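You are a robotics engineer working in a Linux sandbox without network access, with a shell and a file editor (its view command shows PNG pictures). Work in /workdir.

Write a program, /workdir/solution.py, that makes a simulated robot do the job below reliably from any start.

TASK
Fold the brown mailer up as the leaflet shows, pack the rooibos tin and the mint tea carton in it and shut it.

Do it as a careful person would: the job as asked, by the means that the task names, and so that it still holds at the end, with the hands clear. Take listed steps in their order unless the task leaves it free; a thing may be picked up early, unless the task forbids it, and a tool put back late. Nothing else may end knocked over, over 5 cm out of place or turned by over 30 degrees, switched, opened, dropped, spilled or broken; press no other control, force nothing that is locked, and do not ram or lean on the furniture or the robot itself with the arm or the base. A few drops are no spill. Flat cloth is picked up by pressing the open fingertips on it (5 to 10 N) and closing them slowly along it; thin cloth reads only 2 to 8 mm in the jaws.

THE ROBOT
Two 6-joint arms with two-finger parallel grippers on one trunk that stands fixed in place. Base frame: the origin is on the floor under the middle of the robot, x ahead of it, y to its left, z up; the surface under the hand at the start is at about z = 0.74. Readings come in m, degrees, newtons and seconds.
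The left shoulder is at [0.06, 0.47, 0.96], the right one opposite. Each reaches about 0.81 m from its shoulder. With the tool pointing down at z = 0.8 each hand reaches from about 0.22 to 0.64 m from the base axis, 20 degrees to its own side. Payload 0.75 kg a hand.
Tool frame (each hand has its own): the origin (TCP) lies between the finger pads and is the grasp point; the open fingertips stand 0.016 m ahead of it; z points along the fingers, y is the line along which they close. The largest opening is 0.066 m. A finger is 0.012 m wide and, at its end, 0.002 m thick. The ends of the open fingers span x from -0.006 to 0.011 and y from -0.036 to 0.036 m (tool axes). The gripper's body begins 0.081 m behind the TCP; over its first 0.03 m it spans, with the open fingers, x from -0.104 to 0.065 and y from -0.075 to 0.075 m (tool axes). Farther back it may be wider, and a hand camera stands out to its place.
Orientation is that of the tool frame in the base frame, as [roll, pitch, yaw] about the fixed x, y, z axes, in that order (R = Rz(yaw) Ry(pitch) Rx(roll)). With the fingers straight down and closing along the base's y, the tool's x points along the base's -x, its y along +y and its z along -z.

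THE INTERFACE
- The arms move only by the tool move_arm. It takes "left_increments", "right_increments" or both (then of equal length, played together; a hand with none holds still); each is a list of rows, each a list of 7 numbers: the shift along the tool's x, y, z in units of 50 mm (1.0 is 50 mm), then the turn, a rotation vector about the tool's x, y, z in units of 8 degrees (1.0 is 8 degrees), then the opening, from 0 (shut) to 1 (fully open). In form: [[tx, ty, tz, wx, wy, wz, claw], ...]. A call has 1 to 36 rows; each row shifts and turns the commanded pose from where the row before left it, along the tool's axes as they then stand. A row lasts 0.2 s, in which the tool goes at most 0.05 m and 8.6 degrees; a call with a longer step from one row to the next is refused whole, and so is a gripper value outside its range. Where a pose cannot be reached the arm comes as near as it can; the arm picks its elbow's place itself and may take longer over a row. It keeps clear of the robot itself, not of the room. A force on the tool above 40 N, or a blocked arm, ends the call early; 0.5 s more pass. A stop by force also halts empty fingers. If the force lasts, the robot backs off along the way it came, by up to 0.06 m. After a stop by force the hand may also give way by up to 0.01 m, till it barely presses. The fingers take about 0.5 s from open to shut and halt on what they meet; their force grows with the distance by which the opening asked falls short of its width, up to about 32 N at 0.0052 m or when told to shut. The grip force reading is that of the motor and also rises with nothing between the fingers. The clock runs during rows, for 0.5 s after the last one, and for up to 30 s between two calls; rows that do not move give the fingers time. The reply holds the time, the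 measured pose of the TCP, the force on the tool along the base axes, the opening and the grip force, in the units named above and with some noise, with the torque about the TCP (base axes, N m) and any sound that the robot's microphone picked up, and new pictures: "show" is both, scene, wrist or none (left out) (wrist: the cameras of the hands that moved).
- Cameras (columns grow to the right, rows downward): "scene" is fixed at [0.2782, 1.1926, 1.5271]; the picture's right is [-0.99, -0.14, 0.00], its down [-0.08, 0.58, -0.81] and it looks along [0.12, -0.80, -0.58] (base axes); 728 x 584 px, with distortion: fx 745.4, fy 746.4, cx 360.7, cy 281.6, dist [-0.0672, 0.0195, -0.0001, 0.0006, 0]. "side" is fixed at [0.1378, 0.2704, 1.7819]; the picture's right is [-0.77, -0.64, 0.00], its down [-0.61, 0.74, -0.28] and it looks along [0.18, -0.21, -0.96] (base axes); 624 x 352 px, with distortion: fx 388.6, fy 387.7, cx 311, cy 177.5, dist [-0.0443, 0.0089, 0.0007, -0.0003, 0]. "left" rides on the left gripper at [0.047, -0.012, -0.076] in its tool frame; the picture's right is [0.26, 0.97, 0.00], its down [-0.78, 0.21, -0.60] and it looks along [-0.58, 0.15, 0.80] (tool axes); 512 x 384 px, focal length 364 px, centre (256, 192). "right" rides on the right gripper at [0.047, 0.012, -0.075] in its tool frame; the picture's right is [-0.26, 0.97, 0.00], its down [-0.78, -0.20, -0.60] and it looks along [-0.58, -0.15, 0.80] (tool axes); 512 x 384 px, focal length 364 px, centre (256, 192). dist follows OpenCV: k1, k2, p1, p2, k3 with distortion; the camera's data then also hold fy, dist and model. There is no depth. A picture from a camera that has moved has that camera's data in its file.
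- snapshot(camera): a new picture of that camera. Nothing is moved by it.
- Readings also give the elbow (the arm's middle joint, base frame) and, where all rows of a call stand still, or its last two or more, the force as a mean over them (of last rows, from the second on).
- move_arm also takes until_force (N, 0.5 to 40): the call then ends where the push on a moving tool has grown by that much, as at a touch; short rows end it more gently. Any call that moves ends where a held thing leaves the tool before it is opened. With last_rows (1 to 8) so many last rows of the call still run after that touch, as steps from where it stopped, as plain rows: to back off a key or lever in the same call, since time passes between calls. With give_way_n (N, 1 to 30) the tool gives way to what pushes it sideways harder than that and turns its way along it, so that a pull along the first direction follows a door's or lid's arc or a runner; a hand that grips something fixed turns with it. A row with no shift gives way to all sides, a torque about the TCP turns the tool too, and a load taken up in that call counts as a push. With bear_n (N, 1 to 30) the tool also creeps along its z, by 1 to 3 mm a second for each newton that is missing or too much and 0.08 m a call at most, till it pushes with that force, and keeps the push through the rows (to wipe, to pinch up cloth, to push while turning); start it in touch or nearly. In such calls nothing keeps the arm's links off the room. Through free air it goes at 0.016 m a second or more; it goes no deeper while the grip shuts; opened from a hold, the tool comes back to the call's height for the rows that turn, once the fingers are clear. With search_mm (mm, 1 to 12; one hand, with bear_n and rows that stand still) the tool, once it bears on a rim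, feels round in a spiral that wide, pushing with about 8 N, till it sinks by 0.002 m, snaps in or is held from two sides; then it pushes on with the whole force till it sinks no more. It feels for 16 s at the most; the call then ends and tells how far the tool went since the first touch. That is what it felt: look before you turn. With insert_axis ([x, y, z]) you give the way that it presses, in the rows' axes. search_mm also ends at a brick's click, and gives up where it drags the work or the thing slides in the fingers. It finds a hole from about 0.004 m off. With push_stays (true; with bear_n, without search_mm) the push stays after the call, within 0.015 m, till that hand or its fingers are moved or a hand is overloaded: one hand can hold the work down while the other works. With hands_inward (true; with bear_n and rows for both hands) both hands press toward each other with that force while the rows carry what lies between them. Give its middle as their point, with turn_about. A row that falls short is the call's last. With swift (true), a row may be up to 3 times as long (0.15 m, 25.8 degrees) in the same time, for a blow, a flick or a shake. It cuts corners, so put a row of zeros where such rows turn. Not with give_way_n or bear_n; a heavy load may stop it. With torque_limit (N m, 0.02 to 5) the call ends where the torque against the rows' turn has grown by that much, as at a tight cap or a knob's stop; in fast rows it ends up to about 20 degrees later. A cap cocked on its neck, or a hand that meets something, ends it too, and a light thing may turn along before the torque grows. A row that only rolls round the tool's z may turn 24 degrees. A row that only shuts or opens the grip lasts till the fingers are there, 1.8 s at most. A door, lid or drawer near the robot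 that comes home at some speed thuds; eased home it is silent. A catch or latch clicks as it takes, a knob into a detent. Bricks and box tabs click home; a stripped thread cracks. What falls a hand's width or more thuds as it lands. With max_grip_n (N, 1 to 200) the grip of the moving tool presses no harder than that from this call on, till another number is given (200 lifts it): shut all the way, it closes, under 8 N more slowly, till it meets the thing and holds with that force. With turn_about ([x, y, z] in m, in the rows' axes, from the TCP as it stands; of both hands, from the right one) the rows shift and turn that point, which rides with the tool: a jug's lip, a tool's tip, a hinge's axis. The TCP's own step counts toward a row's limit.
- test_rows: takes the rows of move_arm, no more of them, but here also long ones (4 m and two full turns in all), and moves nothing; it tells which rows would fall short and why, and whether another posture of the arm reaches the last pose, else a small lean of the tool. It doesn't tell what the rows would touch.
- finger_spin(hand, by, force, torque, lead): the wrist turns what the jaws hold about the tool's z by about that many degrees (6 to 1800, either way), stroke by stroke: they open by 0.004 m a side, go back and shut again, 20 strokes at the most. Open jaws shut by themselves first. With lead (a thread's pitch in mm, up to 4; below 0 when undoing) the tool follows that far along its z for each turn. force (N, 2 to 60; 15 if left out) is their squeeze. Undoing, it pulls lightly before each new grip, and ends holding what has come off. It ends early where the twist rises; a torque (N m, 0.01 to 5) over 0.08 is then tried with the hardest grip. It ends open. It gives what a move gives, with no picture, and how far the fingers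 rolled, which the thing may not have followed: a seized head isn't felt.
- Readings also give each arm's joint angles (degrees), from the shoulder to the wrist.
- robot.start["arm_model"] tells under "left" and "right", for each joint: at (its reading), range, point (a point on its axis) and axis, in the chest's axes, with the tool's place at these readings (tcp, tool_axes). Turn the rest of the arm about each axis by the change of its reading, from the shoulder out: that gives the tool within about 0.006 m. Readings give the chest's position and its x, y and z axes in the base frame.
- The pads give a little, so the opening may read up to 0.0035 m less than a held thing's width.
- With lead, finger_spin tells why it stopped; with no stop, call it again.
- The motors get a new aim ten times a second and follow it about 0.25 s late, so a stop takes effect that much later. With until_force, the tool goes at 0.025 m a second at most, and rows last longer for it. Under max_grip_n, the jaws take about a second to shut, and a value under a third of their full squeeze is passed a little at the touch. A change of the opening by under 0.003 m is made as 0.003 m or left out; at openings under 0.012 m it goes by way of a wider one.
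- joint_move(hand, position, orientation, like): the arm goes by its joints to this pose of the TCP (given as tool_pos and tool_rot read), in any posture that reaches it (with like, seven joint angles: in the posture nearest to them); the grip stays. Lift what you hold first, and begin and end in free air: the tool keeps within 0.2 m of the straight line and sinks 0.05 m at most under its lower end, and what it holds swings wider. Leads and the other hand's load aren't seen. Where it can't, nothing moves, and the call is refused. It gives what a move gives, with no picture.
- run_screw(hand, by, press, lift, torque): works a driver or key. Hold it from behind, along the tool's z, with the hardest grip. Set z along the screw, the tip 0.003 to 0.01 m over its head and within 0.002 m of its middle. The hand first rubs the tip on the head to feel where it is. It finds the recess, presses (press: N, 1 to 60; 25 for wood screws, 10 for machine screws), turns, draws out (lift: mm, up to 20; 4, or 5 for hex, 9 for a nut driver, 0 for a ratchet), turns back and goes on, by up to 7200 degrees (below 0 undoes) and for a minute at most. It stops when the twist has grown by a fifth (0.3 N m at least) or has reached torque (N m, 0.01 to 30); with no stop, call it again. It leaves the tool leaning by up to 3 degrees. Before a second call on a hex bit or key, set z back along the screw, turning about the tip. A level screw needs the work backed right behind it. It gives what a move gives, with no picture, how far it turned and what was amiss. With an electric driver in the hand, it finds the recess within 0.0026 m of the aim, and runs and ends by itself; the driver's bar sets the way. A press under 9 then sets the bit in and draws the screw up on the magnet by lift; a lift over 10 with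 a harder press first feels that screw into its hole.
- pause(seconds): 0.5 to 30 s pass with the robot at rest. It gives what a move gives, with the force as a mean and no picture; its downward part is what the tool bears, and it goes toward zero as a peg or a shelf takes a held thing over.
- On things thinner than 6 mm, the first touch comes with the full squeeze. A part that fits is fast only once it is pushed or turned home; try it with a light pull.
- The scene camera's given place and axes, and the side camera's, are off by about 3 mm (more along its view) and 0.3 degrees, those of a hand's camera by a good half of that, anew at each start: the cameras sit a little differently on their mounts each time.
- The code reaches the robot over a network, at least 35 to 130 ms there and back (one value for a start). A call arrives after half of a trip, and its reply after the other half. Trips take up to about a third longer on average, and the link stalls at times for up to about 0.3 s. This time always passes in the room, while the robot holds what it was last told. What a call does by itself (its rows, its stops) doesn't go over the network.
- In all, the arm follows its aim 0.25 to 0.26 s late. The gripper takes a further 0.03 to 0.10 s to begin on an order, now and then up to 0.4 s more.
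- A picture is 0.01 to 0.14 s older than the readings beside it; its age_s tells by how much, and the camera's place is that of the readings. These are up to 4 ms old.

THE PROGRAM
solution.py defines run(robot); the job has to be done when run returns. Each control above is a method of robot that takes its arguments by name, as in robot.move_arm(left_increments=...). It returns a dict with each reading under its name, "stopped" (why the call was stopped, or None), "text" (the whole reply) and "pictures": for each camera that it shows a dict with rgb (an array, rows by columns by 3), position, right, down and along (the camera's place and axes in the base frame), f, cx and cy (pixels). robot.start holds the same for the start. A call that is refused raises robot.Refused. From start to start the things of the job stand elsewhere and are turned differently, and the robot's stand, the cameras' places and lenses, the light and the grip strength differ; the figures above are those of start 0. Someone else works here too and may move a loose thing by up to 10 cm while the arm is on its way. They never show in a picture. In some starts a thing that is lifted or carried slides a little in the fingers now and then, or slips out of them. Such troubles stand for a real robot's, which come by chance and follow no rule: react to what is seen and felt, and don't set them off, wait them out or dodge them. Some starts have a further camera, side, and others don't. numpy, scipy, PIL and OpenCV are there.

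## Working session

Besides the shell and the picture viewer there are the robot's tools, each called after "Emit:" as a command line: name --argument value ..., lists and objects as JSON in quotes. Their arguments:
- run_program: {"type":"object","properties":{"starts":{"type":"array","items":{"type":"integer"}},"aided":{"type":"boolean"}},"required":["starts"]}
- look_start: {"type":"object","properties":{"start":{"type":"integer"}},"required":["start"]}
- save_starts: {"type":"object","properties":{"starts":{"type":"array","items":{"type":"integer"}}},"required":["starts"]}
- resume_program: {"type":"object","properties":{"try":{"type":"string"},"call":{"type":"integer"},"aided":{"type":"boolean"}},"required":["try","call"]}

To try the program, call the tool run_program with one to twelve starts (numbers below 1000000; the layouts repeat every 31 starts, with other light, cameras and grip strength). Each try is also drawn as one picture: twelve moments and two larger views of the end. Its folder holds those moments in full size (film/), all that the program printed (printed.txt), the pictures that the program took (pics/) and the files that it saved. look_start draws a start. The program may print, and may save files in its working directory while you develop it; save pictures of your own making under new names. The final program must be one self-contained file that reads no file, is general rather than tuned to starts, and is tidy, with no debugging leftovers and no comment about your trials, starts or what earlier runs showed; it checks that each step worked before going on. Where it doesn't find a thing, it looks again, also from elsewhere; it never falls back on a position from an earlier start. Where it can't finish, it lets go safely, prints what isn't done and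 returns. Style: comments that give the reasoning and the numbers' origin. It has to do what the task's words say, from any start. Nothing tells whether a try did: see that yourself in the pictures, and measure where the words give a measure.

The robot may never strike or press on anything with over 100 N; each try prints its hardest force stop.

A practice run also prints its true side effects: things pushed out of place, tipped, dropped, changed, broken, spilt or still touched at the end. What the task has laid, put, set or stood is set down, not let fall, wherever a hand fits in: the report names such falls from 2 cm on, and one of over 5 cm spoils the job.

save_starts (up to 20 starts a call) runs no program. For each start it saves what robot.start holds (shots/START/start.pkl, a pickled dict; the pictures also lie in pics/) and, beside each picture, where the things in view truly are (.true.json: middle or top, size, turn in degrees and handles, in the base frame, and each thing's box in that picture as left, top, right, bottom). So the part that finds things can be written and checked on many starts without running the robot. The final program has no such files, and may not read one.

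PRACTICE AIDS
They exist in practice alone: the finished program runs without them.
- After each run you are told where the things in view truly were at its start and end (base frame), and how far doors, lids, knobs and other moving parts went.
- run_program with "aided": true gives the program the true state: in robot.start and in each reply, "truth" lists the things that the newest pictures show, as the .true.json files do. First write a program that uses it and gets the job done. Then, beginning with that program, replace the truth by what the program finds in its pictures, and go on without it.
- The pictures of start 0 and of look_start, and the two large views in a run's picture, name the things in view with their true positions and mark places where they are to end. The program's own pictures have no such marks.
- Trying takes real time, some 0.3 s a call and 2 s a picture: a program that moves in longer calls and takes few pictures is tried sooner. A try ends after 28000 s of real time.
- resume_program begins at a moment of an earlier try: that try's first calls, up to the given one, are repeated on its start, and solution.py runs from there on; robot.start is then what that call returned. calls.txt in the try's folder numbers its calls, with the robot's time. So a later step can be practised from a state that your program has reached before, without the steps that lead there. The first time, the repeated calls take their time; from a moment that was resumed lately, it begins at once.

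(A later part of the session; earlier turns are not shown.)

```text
truly, at the start (base frame, m): brown mailer middle [0.374, -0.092, 0.741], turned -69.0 degrees; rooibos tin middle [0.345, 0.251, 0.749], turned -3.0 degrees; brown mailer inside top [0.378, -0.09, 0.743], turned -69.0 degrees; mint tea carton middle [0.341, -0.385, 0.749], turned 109.0 degrees; brown mailer left wall top middle [0.314, 0.062, 0.741], turned to 0.0 degrees (shut 90.0, open 0.0); brown mailer left outer wall middle [0.327, 0.03, 0.741], turned to -0.0 degrees (shut 90.0, open 0.0); brown mailer left inner wall middle [0.302, 0.094, 0.741], turned to 0.0 degrees (shut 90.0, open 0.0); brown mailer left back ear middle [0.411, 0.052, 0.741], turned to 0.0 degrees (shut 90.0, open 0.0); brown mailer right wall top middle [0.434, -0.245, 0.741], turned to 0.0 degrees (shut 90.0, open 0.0); brown mailer right outer wall middle [0.421, -0.213, 0.741], turned to -0.0 degrees (shut 90.0, open 0.0); brown mailer right inner wall middle [0.446, -0.277, 0.741], turned to 0.0 degrees (shut 90.0, open 0.0); brown mailer right front ear middle [0.337, -0.235, 0.741], turned to -0.0 degrees (shut 90.0, open 0.0); brown mailer left front ear middle [0.25, -0.011, 0.741], turned to -0.0 degrees (shut 90.0, open 0.0); brown mailer right back ear middle [0.498, -0.172, 0.741], turned to 0.0 degrees (shut 90.0, open 0.0); brown mailer left lid wing middle [0.497, 0.075, 0.741], turned to 0.0 degrees (shut 90.0, open 0.0); brown mailer back wall middle [0.456, -0.06, 0.741], turned to -0.0 degrees (shut 90.0, open 0.0)
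truly, at the end (base frame, m): brown mailer middle [0.374, 0.005, 0.741], turned -92.0 degrees; rooibos tin middle [0.381, 0.039, 0.752], turned 178.0 degrees; brown mailer inside top [0.378, 0.005, 0.743], turned -92.0 degrees; mint tea carton middle [0.38, -0.035, 0.752], turned -1.0 degrees; brown mailer left wall top middle [0.377, 0.1, 0.805], turned to 81.0 degrees (shut 90.0, open 0.0); brown mailer right wall top middle [0.371, -0.09, 0.805], turned to 81.1 degrees (shut 90.0, open 0.0); brown mailer left outer wall middle [0.377, 0.103, 0.773], turned to 89.6 degrees (shut 90.0, open 0.0); brown mailer left front ear middle [0.345, 0.101, 0.772], turned to 89.5 degrees (shut 90.0, open 0.0); brown mailer left inner wall middle [0.377, 0.096, 0.775], turned to 98.3 degrees (shut 90.0, open 0.0); brown mailer right outer wall middle [0.371, -0.094, 0.773], turned to 89.6 degrees (shut 90.0, open 0.0); brown mailer left back ear middle [0.408, 0.099, 0.771], turned to 89.5 degrees (shut 90.0, open 0.0); brown mailer left lid wing middle [0.378, 0.088, 0.779], turned to 98.6 degrees (shut 90.0, open 0.0); brown mailer right back ear middle [0.402, -0.091, 0.771], turned to 89.5 degrees (shut 90.0, open 0.0); brown mailer right inner wall middle [0.371, -0.086, 0.775], turned to 98.2 degrees (shut 90.0, open 0.0); brown mailer right front ear middle [0.34, -0.089, 0.772], turned to 89.5 degrees (shut 90.0, open 0.0); brown mailer right lid wing middle [0.373, -0.079, 0.779], turned to 98.1 degrees (shut 90.0, open 0.0)
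truly, parts that move: brown mailer left wall top turns from 90 (shut) to 0 (open) degrees: 0 at the start, -0.2 to 98.4 on the way, 81 at the end; brown mailer left outer wall turns from 90 (shut) to 0 (open) degrees: -0 at the start, -0.1 to 90.6 on the way, 89.6 at the end; brown mailer left inner wall turns from 90 (shut) to 0 (open) degrees: 0 at the start, 0 to 105.7 on the way, 98.3 at the end; brown mailer left back ear turns from 90 (shut) to 0 (open) degrees: 0 at the start, -28.2 to 172 on the way, 89.5 at the end; brown mailer right wall top turns from 90 (shut) to 0 (open) degrees: 0 at the start, -1.7 to 98.2 on the way, 81.1 at the end; brown mailer right outer wall turns from 90 (shut) to 0 (open) degrees: -0 at the start, -0 to 90.9 on the way, 89.6 at the end; brown mailer right inner wall turns from 90 (shut) to 0 (open) degrees: 0 at the start, 0 to 111.2 on the way, 98.2 at the end; brown mailer right front ear turns from 90 (shut) to 0 (open) degrees: -0 at the start, -44.5 to 172 on the way, 89.5 at the end
done: the mailer is folded, packed and shut

start 166: the program ran to its end; ended at 874 s after 342 calls; force stops 0; side effects: none; picture: runs/102_start166/film.png
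truly, at the start (base frame, m): brown mailer middle [0.354, 0.094, 0.741], turned -83.0 degrees; rooibos tin middle [0.331, 0.455, 0.749], turned -171.0 degrees; brown mailer inside top [0.358, 0.095, 0.743], turned -83.0 degrees; mint tea carton middle [0.4, -0.228, 0.749], turned -47.0 degrees; brown mailer right front ear middle [0.282, -0.035, 0.741], turned to -0.0 degrees (shut 90.0, open 0.0); brown mailer right outer wall middle [0.37, -0.035, 0.741], turned to -0.0 degrees (shut 90.0, open 0.0); brown mailer right wall top middle [0.374, -0.069, 0.741], turned to 0.0 degrees (shut 90.0, open 0.0); brown mailer right inner wall middle [0.378, -0.103, 0.741], turned to 0.0 degrees (shut 90.0, open 0.0); brown mailer front wall middle [0.267, 0.084, 0.741], turned to 0.0 degrees (shut 90.0, open 0.0); brown mailer left inner wall middle [0.33, 0.292, 0.741], turned to 0.0 degrees (shut 90.0, open 0.0); brown mailer left wall top middle [0.334, 0.258, 0.741], turned to 0.0 degrees (shut 90.0, open 0.0); brown mailer left outer wall middle [0.338, 0.224, 0.741], turned to -0.0 degrees (shut 90.0, open 0.0); brown mailer right back ear middle [0.454, -0.014, 0.741], turned to 0.0 degrees (shut 90.0, open 0.0); brown mailer left back ear middle [0.425, 0.224, 0.741], turned to 0.0 degrees (shut 90.0, open 0.0); brown mailer back wall middle [0.441, 0.105, 0.741], turned to -0.0 degrees (shut 90.0, open 0.0); brown mailer left lid wing middle [0.514, 0.225, 0.741], turned to 0.0 degrees (shut 90.0, open 0.0)
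truly, at the end (base frame, m): brown mailer middle [0.361, 0.006, 0.741], turned -90.0 degrees; rooibos tin middle [0.368, 0.043, 0.752], turned 0.0 degrees; brown mailer inside top [0.365, 0.006, 0.743], turned -90.0 degrees; mint tea carton middle [0.369, -0.031, 0.752], turned 0.0 degrees; brown mailer left wall top middle [0.361, 0.101, 0.805], turned to 81.9 degrees (shut 90.0, open 0.0); brown mailer right wall top middle [0.361, -0.089, 0.805], turned to 81.7 degrees (shut 90.0, open 0.0); brown mailer left outer wall middle [0.361, 0.105, 0.773], turned to 89.6 degrees (shut 90.0, open 0.0); brown mailer left inner wall middle [0.361, 0.097, 0.774], turned to 97.4 degrees (shut 90.0, open 0.0); brown mailer left back ear middle [0.392, 0.101, 0.771], turned to 89.5 degrees (shut 90.0, open 0.0); brown mailer left front ear middle [0.33, 0.101, 0.772], turned to 89.5 degrees (shut 90.0, open 0.0); brown mailer right outer wall middle [0.361, -0.092, 0.773], turned to 89.6 degrees (shut 90.0, open 0.0); brown mailer left lid wing middle [0.363, 0.09, 0.779], turned to 98.0 degrees (shut 90.0, open 0.0); brown mailer right inner wall middle [0.361, -0.085, 0.775], turned to 97.6 degrees (shut 90.0, open 0.0); brown mailer right back ear middle [0.392, -0.089, 0.771], turned to 89.5 degrees (shut 90.0, open 0.0); brown mailer right front ear middle [0.329, -0.089, 0.772], turned to 89.5 degrees (shut 90.0, open 0.0); brown mailer right lid wing middle [0.362, -0.078, 0.779], turned to 97.9 degrees (shut 90.0, open 0.0)
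truly, parts that move: brown mailer right front ear turns from 90 (shut) to 0 (open) degrees: -0 at the start, -44.2 to 172 on the way, 89.5 at the end; brown mailer right outer wall turns from 90 (shut) to 0 (open) degrees: -0 at the start, -0.1 to 90.9 on the way, 89.6 at the end; brown mailer right wall top turns from 90 (shut) to 0 (open) degrees: 0 at the start, -1.3 to 97.8 on the way, 81.7 at the end; brown mailer right inner wall turns from 90 (shut) to 0 (open) degrees: 0 at the start, -0.1 to 111.3 on the way, 97.6 at the end; brown mailer front wall turns from 90 (shut) to 0 (open) degrees: 0 at the start, 0 to 150.9 on the way, 89.3 at the end; brown mailer left inner wall turns from 90 (shut) to 0 (open) degrees: 0 at the start, -0.1 to 108.9 on the way, 97.4 at the end; brown mailer left wall top turns from 90 (shut) to 0 (open) degrees: 0 at the start, -0.2 to 96.4 on the way, 81.9 at the end; brown mailer left outer wall turns from 90 (shut) to 0 (open) degrees: -0 at the start, -0 to 90.6 on the way, 89.6 at the end
done: the mailer is folded, packed and shut

start 167: the program ran to its end; ended at 197 s after 148 calls; force stops 0; side effects: none; picture: runs/102_start167/film.png
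truly, at the start (base frame, m): brown mailer middle [0.324, -0.135, 0.741], turned -124.0 degrees; rooibos tin middle [0.475, 0.134, 0.749], turned 116.0 degrees; brown mailer inside top [0.327, -0.137, 0.743], turned -124.0 degrees; mint tea carton middle [0.32, -0.421, 0.749], turned -47.0 degrees; brown mailer right back ear middle [0.329, -0.283, 0.741], turned to 0.0 degrees (shut 90.0, open 0.0); brown mailer right lid wing middle [0.407, -0.324, 0.741], turned to 0.0 degrees (shut 90.0, open 0.0); brown mailer right inner wall middle [0.213, -0.3, 0.741], turned to 0.0 degrees (shut 90.0, open 0.0); brown mailer right wall top middle [0.232, -0.272, 0.741], turned to 0.0 degrees (shut 90.0, open 0.0); brown mailer right outer wall middle [0.251, -0.243, 0.741], turned to -0.0 degrees (shut 90.0, open 0.0); brown mailer left front ear middle [0.319, 0.013, 0.741], turned to -0.0 degrees (shut 90.0, open 0.0); brown mailer front wall middle [0.251, -0.086, 0.741], turned to 0.0 degrees (shut 90.0, open 0.0); brown mailer left outer wall middle [0.396, -0.027, 0.741], turned to -0.0 degrees (shut 90.0, open 0.0); brown mailer left wall top middle [0.416, 0.002, 0.741], turned to 0.0 degrees (shut 90.0, open 0.0); brown mailer back wall middle [0.397, -0.184, 0.741], turned to -0.0 degrees (shut 90.0, open 0.0); brown mailer left inner wall middle [0.435, 0.03, 0.741], turned to 0.0 degrees (shut 90.0, open 0.0); brown mailer lid middle [0.468, -0.232, 0.741], turned to -0.0 degrees (shut 90.0, open 0.0)
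truly, at the end (base frame, m): brown mailer middle [0.324, -0.135, 0.741], turned -124.0 degrees; rooibos tin middle [0.475, 0.134, 0.749], turned 116.0 degrees; brown mailer inside top [0.327, -0.137, 0.743], turned -124.0 degrees; mint tea carton middle [0.32, -0.421, 0.749], turned -47.0 degrees; brown mailer right back ear middle [0.329, -0.283, 0.741], turned to 0.0 degrees (shut 90.0, open 0.0); brown mailer right lid wing middle [0.407, -0.324, 0.741], turned to 0.0 degrees (shut 90.0, open 0.0); brown mailer right outer wall middle [0.251, -0.243, 0.741], turned to -0.0 degrees (shut 90.0, open 0.0); brown mailer right wall top middle [0.232, -0.272, 0.741], turned to 0.0 degrees (shut 90.0, open 0.0); brown mailer right inner wall middle [0.213, -0.3, 0.741], turned to 0.0 degrees (shut 90.0, open 0.0); brown mailer back wall middle [0.397, -0.184, 0.741], turned to -0.0 degrees (shut 90.0, open 0.0); brown mailer lid middle [0.468, -0.232, 0.741], turned to -0.0 degrees (shut 90.0, open 0.0); brown mailer right front ear middle [0.185, -0.186, 0.741], turned to -0.0 degrees (shut 90.0, open 0.0); brown mailer left front ear middle [0.319, 0.013, 0.741], turned to -0.0 degrees (shut 90.0, open 0.0); brown mailer left inner wall middle [0.435, 0.03, 0.741], turned to 0.0 degrees (shut 90.0, open 0.0); brown mailer tuck flap middle [0.537, -0.278, 0.741], turned to -0.0 degrees (shut 90.0, open 0.0); brown mailer left wall top middle [0.416, 0.002, 0.741], turned to 0.0 degrees (shut 90.0, open 0.0)
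truly, parts that move: brown mailer right back ear turns from 90 (shut) to 0 (open) degrees: 0 at the start, 0 to 0 on the way, 0 at the end; brown mailer right lid wing turns from 90 (shut) to 0 (open) degrees: 0 at the start, 0 to 0 on the way, 0 at the end; brown mailer right inner wall turns from 90 (shut) to 0 (open) degrees: 0 at the start, 0 to 0 on the way, 0 at the end; brown mailer right wall top turns from 90 (shut) to 0 (open) degrees: 0 at the start, 0 to 0 on the way, 0 at the end; brown mailer right outer wall turns from 90 (shut) to 0 (open) degrees: -0 at the start, -0 to -0 on the way, -0 at the end; brown mailer left front ear turns from 90 (shut) to 0 (open) degrees: -0 at the start, -0 to -0 on the way, -0 at the end; brown mailer front wall turns from 90 (shut) to 0 (open) degrees: 0 at the start, 0 to 0 on the way, 0 at the end; brown mailer left outer wall turns from 90 (shut) to 0 (open) degrees: -0 at the start, -0 to -0 on the way, -0 at the end
trouble: the blank is not seen clearly
trouble: the blank is not seen clearly
trouble: the blank is not seen clearly
trouble: the blank is not seen clearly
trouble: the blank is not seen clearly
not done, with all that follows it: find the mailer (it has not held after five tries)

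start 168: the program ran to its end; ended at 912 s after 345 calls; force stops 0; side effects: none; picture: runs/102_start168/film.png
truly, at the start (base frame, m): brown mailer middle [0.292, 0.003, 0.741], turned -104.0 degrees; rooibos tin middle [0.378, 0.35, 0.749], turned 60.0 degrees; brown mailer inside top [0.296, 0.002, 0.743], turned -104.0 degrees; mint tea carton middle [0.375, -0.289, 0.749], turned 169.0 degrees; brown mailer left front ear middle [0.238, 0.141, 0.741], turned to -0.0 degrees (shut 90.0, open 0.0); brown mailer right outer wall middle [0.26, -0.123, 0.741], turned to -0.0 degrees (shut 90.0, open 0.0); brown mailer left outer wall middle [0.324, 0.129, 0.741], turned to -0.0 degrees (shut 90.0, open 0.0); brown mailer right wall top middle [0.251, -0.157, 0.741], turned to 0.0 degrees (shut 90.0, open 0.0); brown mailer left wall top middle [0.333, 0.163, 0.741], turned to 0.0 degrees (shut 90.0, open 0.0); brown mailer front wall middle [0.207, 0.025, 0.741], turned to 0.0 degrees (shut 90.0, open 0.0); brown mailer right back ear middle [0.346, -0.135, 0.741], turned to 0.0 degrees (shut 90.0, open 0.0); brown mailer right front ear middle [0.178, -0.091, 0.741], turned to -0.0 degrees (shut 90.0, open 0.0); brown mailer right inner wall middle [0.242, -0.19, 0.741], turned to 0.0 degrees (shut 90.0, open 0.0); brown mailer left inner wall middle [0.341, 0.196, 0.741], turned to 0.0 degrees (shut 90.0, open 0.0); brown mailer back wall middle [0.377, -0.019, 0.741], turned to -0.0 degrees (shut 90.0, open 0.0); brown mailer left back ear middle [0.406, 0.098, 0.741], turned to 0.0 degrees (shut 90.0, open 0.0)
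truly, at the end (base frame, m): brown mailer middle [0.375, 0.001, 0.741], turned -89.0 degrees; rooibos tin middle [0.38, 0.038, 0.752], turned 2.0 degrees; brown mailer inside top [0.379, 0.001, 0.743], turned -89.0 degrees; mint tea carton middle [0.381, -0.038, 0.752], turned -178.0 degrees; brown mailer right wall top middle [0.376, -0.094, 0.805], turned to 81.9 degrees (shut 90.0, open 0.0); brown mailer left wall top middle [0.373, 0.096, 0.805], turned to 88.8 degrees (shut 90.0, open 0.0); brown mailer right outer wall middle [0.376, -0.098, 0.773], turned to 89.6 degrees (shut 90.0, open 0.0); brown mailer left outer wall middle [0.373, 0.099, 0.773], turned to 89.6 degrees (shut 90.0, open 0.0); brown mailer right front ear middle [0.345, -0.095, 0.772], turned to 89.5 degrees (shut 90.0, open 0.0); brown mailer right inner wall middle [0.376, -0.091, 0.774], turned to 97.4 degrees (shut 90.0, open 0.0); brown mailer right back ear middle [0.407, -0.094, 0.771], turned to 89.5 degrees (shut 90.0, open 0.0); brown mailer left inner wall middle [0.373, 0.092, 0.774], turned to 90.5 degrees (shut 90.0, open 0.0); brown mailer left front ear middle [0.341, 0.095, 0.772], turned to 89.7 degrees (shut 90.0, open 0.0); brown mailer right lid wing middle [0.377, -0.083, 0.779], turned to 98.1 degrees (shut 90.0, open 0.0); brown mailer left back ear middle [0.404, 0.096, 0.771], turned to 89.5 degrees (shut 90.0, open 0.0); brown mailer left lid wing middle [0.375, 0.085, 0.779], turned to 97.4 degrees (shut 90.0, open 0.0)
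truly, parts that move: brown mailer left front ear turns from 90 (shut) to 0 (open) degrees: -0 at the start, -40.6 to 172 on the way, 89.7 at the end; brown mailer right outer wall turns from 90 (shut) to 0 (open) degrees: -0 at the start, -0 to 91 on the way, 89.6 at the end; brown mailer left outer wall turns from 90 (shut) to 0 (open) degrees: -0 at the start, -0.1 to 90.6 on the way, 89.6 at the end; brown mailer right wall top turns from 90 (shut) to 0 (open) degrees: 0 at the start, -1.7 to 91.4 on the way, 81.9 at the end; brown mailer left wall top turns from 90 (shut) to 0 (open) degrees: 0 at the start, -0.1 to 98.8 on the way, 88.8 at the end; brown mailer front wall turns from 90 (shut) to 0 (open) degrees: 0 at the start, 0 to 150 on the way, 89.3 at the end; brown mailer right back ear turns from 90 (shut) to 0 (open) degrees: 0 at the start, -12.7 to 172 on the way, 89.5 at the end; brown mailer right front ear turns from 90 (shut) to 0 (open) degrees: -0 at the start, -40.6 to 172 on the way, 89.5 at the end
trouble: the rooibos tin is no longer under the hand
done: the mailer is folded, packed and shut

start 169: the program ran to its end; ended at 923 s after 347 calls; force stops 0; side effects: none; picture: runs/102_start169/film.png
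truly, at the start (base frame, m): brown mailer middle [0.299, 0.041, 0.741], turned -121.0 degrees; rooibos tin middle [0.253, 0.346, 0.749], turned 160.0 degrees; brown mailer inside top [0.302, 0.039, 0.743], turned -121.0 degrees; mint tea carton middle [0.378, -0.339, 0.749], turned -125.0 degrees; brown mailer left wall top middle [0.384, 0.183, 0.741], turned to 0.0 degrees (shut 90.0, open 0.0); brown mailer left outer wall middle [0.366, 0.153, 0.741], turned to -0.0 degrees (shut 90.0, open 0.0); brown mailer left inner wall middle [0.401, 0.212, 0.741], turned to 0.0 degrees (shut 90.0, open 0.0); brown mailer left front ear middle [0.286, 0.189, 0.741], turned to -0.0 degrees (shut 90.0, open 0.0); brown mailer left back ear middle [0.435, 0.1, 0.741], turned to 0.0 degrees (shut 90.0, open 0.0); brown mailer right back ear middle [0.311, -0.106, 0.741], turned to 0.0 degrees (shut 90.0, open 0.0); brown mailer right lid wing middle [0.391, -0.143, 0.741], turned to 0.0 degrees (shut 90.0, open 0.0); brown mailer front wall middle [0.223, 0.087, 0.741], turned to 0.0 degrees (shut 90.0, open 0.0); brown mailer right outer wall middle [0.231, -0.07, 0.741], turned to -0.0 degrees (shut 90.0, open 0.0); brown mailer back wall middle [0.374, -0.004, 0.741], turned to -0.0 degrees (shut 90.0, open 0.0); brown mailer right wall top middle [0.213, -0.1, 0.741], turned to 0.0 degrees (shut 90.0, open 0.0); brown mailer left lid wing middle [0.505, 0.046, 0.741], turned to 0.0 degrees (shut 90.0, open 0.0)
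truly, at the end (base frame, m): brown mailer middle [0.369, -0.01, 0.741], turned -91.0 degrees; rooibos tin middle [0.38, 0.026, 0.752], turned 0.0 degrees; brown mailer inside top [0.373, -0.01, 0.743], turned -91.0 degrees; mint tea carton middle [0.375, -0.046, 0.752], turned -180.0 degrees; brown mailer right wall top middle [0.368, -0.105, 0.805], turned to 81.0 degrees (shut 90.0, open 0.0); brown mailer left wall top middle [0.37, 0.085, 0.805], turned to 81.2 degrees (shut 90.0, open 0.0); brown mailer right outer wall middle [0.368, -0.108, 0.773], turned to 89.6 degrees (shut 90.0, open 0.0); brown mailer right back ear middle [0.399, -0.105, 0.771], turned to 89.5 degrees (shut 90.0, open 0.0); brown mailer right inner wall middle [0.368, -0.101, 0.775], turned to 98.3 degrees (shut 90.0, open 0.0); brown mailer left outer wall middle [0.37, 0.089, 0.773], turned to 89.6 degrees (shut 90.0, open 0.0); brown mailer right front ear middle [0.336, -0.105, 0.772], turned to 89.5 degrees (shut 90.0, open 0.0); brown mailer right lid wing middle [0.369, -0.094, 0.779], turned to 98.1 degrees (shut 90.0, open 0.0); brown mailer left inner wall middle [0.37, 0.082, 0.775], turned to 98.1 degrees (shut 90.0, open 0.0); brown mailer left front ear middle [0.338, 0.086, 0.772], turned to 89.5 degrees (shut 90.0, open 0.0); brown mailer left back ear middle [0.401, 0.085, 0.771], turned to 89.5 degrees (shut 90.0, open 0.0); brown mailer left lid wing middle [0.371, 0.074, 0.779], turned to 98.5 degrees (shut 90.0, open 0.0)
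truly, parts that move: brown mailer left wall top turns from 90 (shut) to 0 (open) degrees: 0 at the start, -0.1 to 98.8 on the way, 81.2 at the end; brown mailer left outer wall turns from 90 (shut) to 0 (open) degrees: -0 at the start, -0 to 90.6 on the way, 89.6 at the end; brown mailer left inner wall turns from 90 (shut) to 0 (open) degrees: 0 at the start, -0.1 to 107.7 on the way, 98.1 at the end; brown mailer left front ear turns from 90 (shut) to 0 (open) degrees: -0 at the start, -30.4 to 172 on the way, 89.5 at the end; brown mailer left back ear turns from 90 (shut) to 0 (open) degrees: 0 at the start, -25 to 172 on the way, 89.5 at the end; brown mailer right back ear turns from 90 (shut) to 0 (open) degrees: 0 at the start, -12.6 to 172 on the way, 89.5 at the end; brown mailer right lid wing turns from 90 (shut) to 0 (open) degrees: 0 at the start, -0.1 to 172 on the way, 98.1 at the end; brown mailer front wall turns from 90 (shut) to 0 (open) degrees: 0 at the start, 0 to 147.6 on the way, 89.3 at the end
trouble: the wing has not come up
done: the mailer is folded, packed and shut

start 170: the program ran to its end; ended at 884 s after 341 calls; force stops 0; side effects: none; picture: runs/102_start170/film.png
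truly, at the start (base frame, m): brown mailer middle [0.375, -0.126, 0.741], turned -102.0 degrees; rooibos tin middle [0.425, 0.18, 0.749], turned 27.0 degrees; brown mailer inside top [0.379, -0.127, 0.743], turned -102.0 degrees; mint tea carton middle [0.453, -0.42, 0.749], turned 146.0 degrees; brown mailer left front ear middle [0.314, 0.009, 0.741], turned to -0.0 degrees (shut 90.0, open 0.0); brown mailer left outer wall middle [0.401, 0.001, 0.741], turned to -0.0 degrees (shut 90.0, open 0.0); brown mailer left wall top middle [0.408, 0.035, 0.741], turned to 0.0 degrees (shut 90.0, open 0.0); brown mailer left inner wall middle [0.415, 0.069, 0.741], turned to 0.0 degrees (shut 90.0, open 0.0); brown mailer left back ear middle [0.484, -0.026, 0.741], turned to 0.0 degrees (shut 90.0, open 0.0); brown mailer front wall middle [0.289, -0.108, 0.741], turned to 0.0 degrees (shut 90.0, open 0.0); brown mailer right wall top middle [0.341, -0.288, 0.741], turned to 0.0 degrees (shut 90.0, open 0.0); brown mailer right outer wall middle [0.348, -0.253, 0.741], turned to -0.0 degrees (shut 90.0, open 0.0); brown mailer right inner wall middle [0.334, -0.321, 0.741], turned to 0.0 degrees (shut 90.0, open 0.0); brown mailer right back ear middle [0.435, -0.261, 0.741], turned to 0.0 degrees (shut 90.0, open 0.0); brown mailer back wall middle [0.461, -0.144, 0.741], turned to -0.0 degrees (shut 90.0, open 0.0); brown mailer right front ear middle [0.266, -0.226, 0.741], turned to -0.0 degrees (shut 90.0, open 0.0)
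truly, at the end (base frame, m): brown mailer middle [0.372, -0.008, 0.741], turned -92.0 degrees; rooibos tin middle [0.379, 0.03, 0.752], turned -3.0 degrees; brown mailer inside top [0.376, -0.008, 0.743], turned -92.0 degrees; mint tea carton middle [0.375, -0.043, 0.752], turned 178.0 degrees; brown mailer right wall top middle [0.368, -0.103, 0.805], turned to 82.5 degrees (shut 90.0, open 0.0); brown mailer left wall top middle [0.376, 0.087, 0.805], turned to 81.7 degrees (shut 90.0, open 0.0); brown mailer right outer wall middle [0.368, -0.106, 0.773], turned to 89.6 degrees (shut 90.0, open 0.0); brown mailer left outer wall middle [0.376, 0.091, 0.773], turned to 89.6 degrees (shut 90.0, open 0.0); brown mailer right back ear middle [0.399, -0.104, 0.771], turned to 89.5 degrees (shut 90.0, open 0.0); brown mailer right inner wall middle [0.368, -0.099, 0.774], turned to 96.7 degrees (shut 90.0, open 0.0); brown mailer left front ear middle [0.344, 0.089, 0.772], turned to 89.5 degrees (shut 90.0, open 0.0); brown mailer right front ear middle [0.336, -0.101, 0.772], turned to 89.5 degrees (shut 90.0, open 0.0); brown mailer left inner wall middle [0.376, 0.084, 0.775], turned to 97.6 degrees (shut 90.0, open 0.0); brown mailer right lid wing middle [0.37, -0.091, 0.779], turned to 98.5 degrees (shut 90.0, open 0.0); brown mailer left back ear middle [0.407, 0.086, 0.771], turned to 89.5 degrees (shut 90.0, open 0.0); brown mailer left lid wing middle [0.377, 0.076, 0.779], turned to 97.9 degrees (shut 90.0, open 0.0)
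truly, parts that move: brown mailer left front ear turns from 90 (shut) to 0 (open) degrees: -0 at the start, -32.6 to 172 on the way, 89.5 at the end; brown mailer left outer wall turns from 90 (shut) to 0 (open) degrees: -0 at the start, -0.1 to 90.6 on the way, 89.6 at the end; brown mailer left wall top turns from 90 (shut) to 0 (open) degrees: 0 at the start, -0.1 to 95.8 on the way, 81.7 at the end; brown mailer left inner wall turns from 90 (shut) to 0 (open) degrees: 0 at the start, -0.1 to 109.4 on the way, 97.6 at the end; brown mailer left back ear turns from 90 (shut) to 0 (open) degrees: 0 at the start, -26 to 172 on the way, 89.5 at the end; brown mailer front wall turns from 90 (shut) to 0 (open) degrees: 0 at the start, 0 to 148.1 on the way, 89.4 at the end; brown mailer right wall top turns from 90 (shut) to 0 (open) degrees: 0 at the start, -0.1 to 97.9 on the way, 82.5 at the end; brown mailer right outer wall turns from 90 (shut) to 0 (open) degrees: -0 at the start, -0.1 to 91 on the way, 89.6 at the end
done: the mailer is folded, packed and shut

start 171: the program ran to its end; ended at 867 s after 327 calls; force stops 0; side effects: none; picture: runs/102_start171/film.png
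truly, at the start (base frame, m): brown mailer middle [0.327, -0.076, 0.741], turned -75.0 degrees; rooibos tin middle [0.401, 0.263, 0.749], turned 117.0 degrees; brown mailer inside top [0.331, -0.075, 0.743], turned -75.0 degrees; mint tea carton middle [0.439, -0.484, 0.749], turned 57.0 degrees; brown mailer right inner wall middle [0.379, -0.268, 0.741], turned to 0.0 degrees (shut 90.0, open 0.0); brown mailer right wall top middle [0.37, -0.235, 0.741], turned to 0.0 degrees (shut 90.0, open 0.0); brown mailer left back ear middle [0.379, 0.063, 0.741], turned to 0.0 degrees (shut 90.0, open 0.0); brown mailer right outer wall middle [0.361, -0.201, 0.741], turned to -0.0 degrees (shut 90.0, open 0.0); brown mailer left outer wall middle [0.293, 0.05, 0.741], turned to -0.0 degrees (shut 90.0, open 0.0); brown mailer right back ear middle [0.442, -0.169, 0.741], turned to 0.0 degrees (shut 90.0, open 0.0); brown mailer left wall top middle [0.284, 0.083, 0.741], turned to 0.0 degrees (shut 90.0, open 0.0); brown mailer back wall middle [0.412, -0.053, 0.741], turned to -0.0 degrees (shut 90.0, open 0.0); brown mailer left inner wall middle [0.275, 0.116, 0.741], turned to 0.0 degrees (shut 90.0, open 0.0); brown mailer left lid wing middle [0.467, 0.076, 0.741], turned to 0.0 degrees (shut 90.0, open 0.0); brown mailer left front ear middle [0.212, 0.017, 0.741], turned to -0.0 degrees (shut 90.0, open 0.0); brown mailer right front ear middle [0.274, -0.214, 0.741], turned to -0.0 degrees (shut 90.0, open 0.0)
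truly, at the end (base frame, m): brown mailer middle [0.381, -0.007, 0.741], turned -90.0 degrees; rooibos tin middle [0.388, 0.028, 0.752], turned -179.0 degrees; brown mailer inside top [0.385, -0.007, 0.743], turned -90.0 degrees; mint tea carton middle [0.388, -0.047, 0.752], turned -179.0 degrees; brown mailer right wall top middle [0.381, -0.102, 0.805], turned to 79.8 degrees (shut 90.0, open 0.0); brown mailer right outer wall middle [0.381, -0.105, 0.773], turned to 89.6 degrees (shut 90.0, open 0.0); brown mailer left wall top middle [0.38, 0.089, 0.805], turned to 80.7 degrees (shut 90.0, open 0.0); brown mailer right inner wall middle [0.381, -0.098, 0.775], turned to 99.4 degrees (shut 90.0, open 0.0); brown mailer right back ear middle [0.412, -0.102, 0.771], turned to 89.5 degrees (shut 90.0, open 0.0); brown mailer right lid wing middle [0.382, -0.09, 0.779], turned to 98.4 degrees (shut 90.0, open 0.0); brown mailer left outer wall middle [0.38, 0.092, 0.773], turned to 89.6 degrees (shut 90.0, open 0.0); brown mailer left inner wall middle [0.38, 0.085, 0.775], turned to 98.6 degrees (shut 90.0, open 0.0); brown mailer left back ear middle [0.411, 0.089, 0.771], turned to 89.5 degrees (shut 90.0, open 0.0); brown mailer left front ear middle [0.349, 0.088, 0.772], turned to 89.5 degrees (shut 90.0, open 0.0); brown mailer left lid wing middle [0.382, 0.078, 0.779], turned to 95.5 degrees (shut 90.0, open 0.0); brown mailer lid middle [0.381, -0.007, 0.802], turned to 91.5 degrees (shut 90.0, open 0.0)
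truly, parts that move: brown mailer right inner wall turns from 90 (shut) to 0 (open) degrees: 0 at the start, -0.1 to 108.9 on the way, 99.4 at the end; brown mailer right wall top turns from 90 (shut) to 0 (open) degrees: 0 at the start, -0.1 to 92.3 on the way, 79.8 at the end; brown mailer left back ear turns from 90 (shut) to 0 (open) degrees: 0 at the start, -26.2 to 172 on the way, 89.5 at the end; brown mailer right outer wall turns from 90 (shut) to 0 (open) degrees: -0 at the start, -0.1 to 90.9 on the way, 89.6 at the end; brown mailer left outer wall turns from 90 (shut) to 0 (open) degrees: -0 at the start, -0 to 90.6 on the way, 89.6 at the end; brown mailer right back ear turns from 90 (shut) to 0 (open) degrees: 0 at the start, -13.3 to 172 on the way, 89.5 at the end; brown mailer left wall top turns from 90 (shut) to 0 (open) degrees: 0 at the start, -1.3 to 98.4 on the way, 80.7 at the end; brown mailer back wall turns from 90 (shut) to 0 (open) degrees: -0 at the start, -0.1 to 147.2 on the way, 90.9 at the end
done: the mailer is folded, packed and shut
```

```bash
cd /workdir && md5sum solution.py keep/final_102.py && ls runs/102_start167 runs/102_start167/pics | head -80 && cat runs/102_start167/printed.txt
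```

```text
8cd330b7944a6411949575716525e835  solution.py
8cd330b7944a6411949575716525e835  keep/final_102.py
runs/102_start167:
calls.txt
film
film.png
pics
printed.txt
solution.py

runs/102_start167/pics:
000_left.json
000_left.png
000_right.json
000_right.png
000_scene.json
000_scene.png
000_side.json
000_side.png
002_scene.json
002_scene.png
003_side.json
003_side.png
004_left.json
004_left.png
005_right.json
005_right.png
007_left.json
007_left.png
008_right.json
008_right.png
011_left.json
011_left.png
012_right.json
012_right.png
014_left.json
014_left.png
015_right.json
015_right.png
018_left.json
018_left.png
019_right.json
019_right.png
021_scene.json
021_scene.png
022_side.json
022_side.png
023_left.json
023_left.png
024_right.json
024_right.png
030_left.json
030_left.png
031_right.json
031_right.png
032_scene.json
032_scene.png
035_scene.json
035_scene.png
036_side.json
036_side.png
037_left.json
037_left.png
038_right.json
038_right.png
040_left.json
040_left.png
041_right.json
041_right.png
044_left.json
044_left.png
045_right.json
045_right.png
047_left.json
047_left.png
048_right.json
048_right.png
051_left.json
051_left.png
052_right.json
052_right.png
054_scene.json
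trouble: the blank is not seen clearly
trouble: the blank is not seen clearly
trouble: the blank is not seen clearly
trouble: the blank is not seen clearly
trouble: the blank is not seen clearly
not done, with all that follows it: find the mailer (it has not held after five tries)
```

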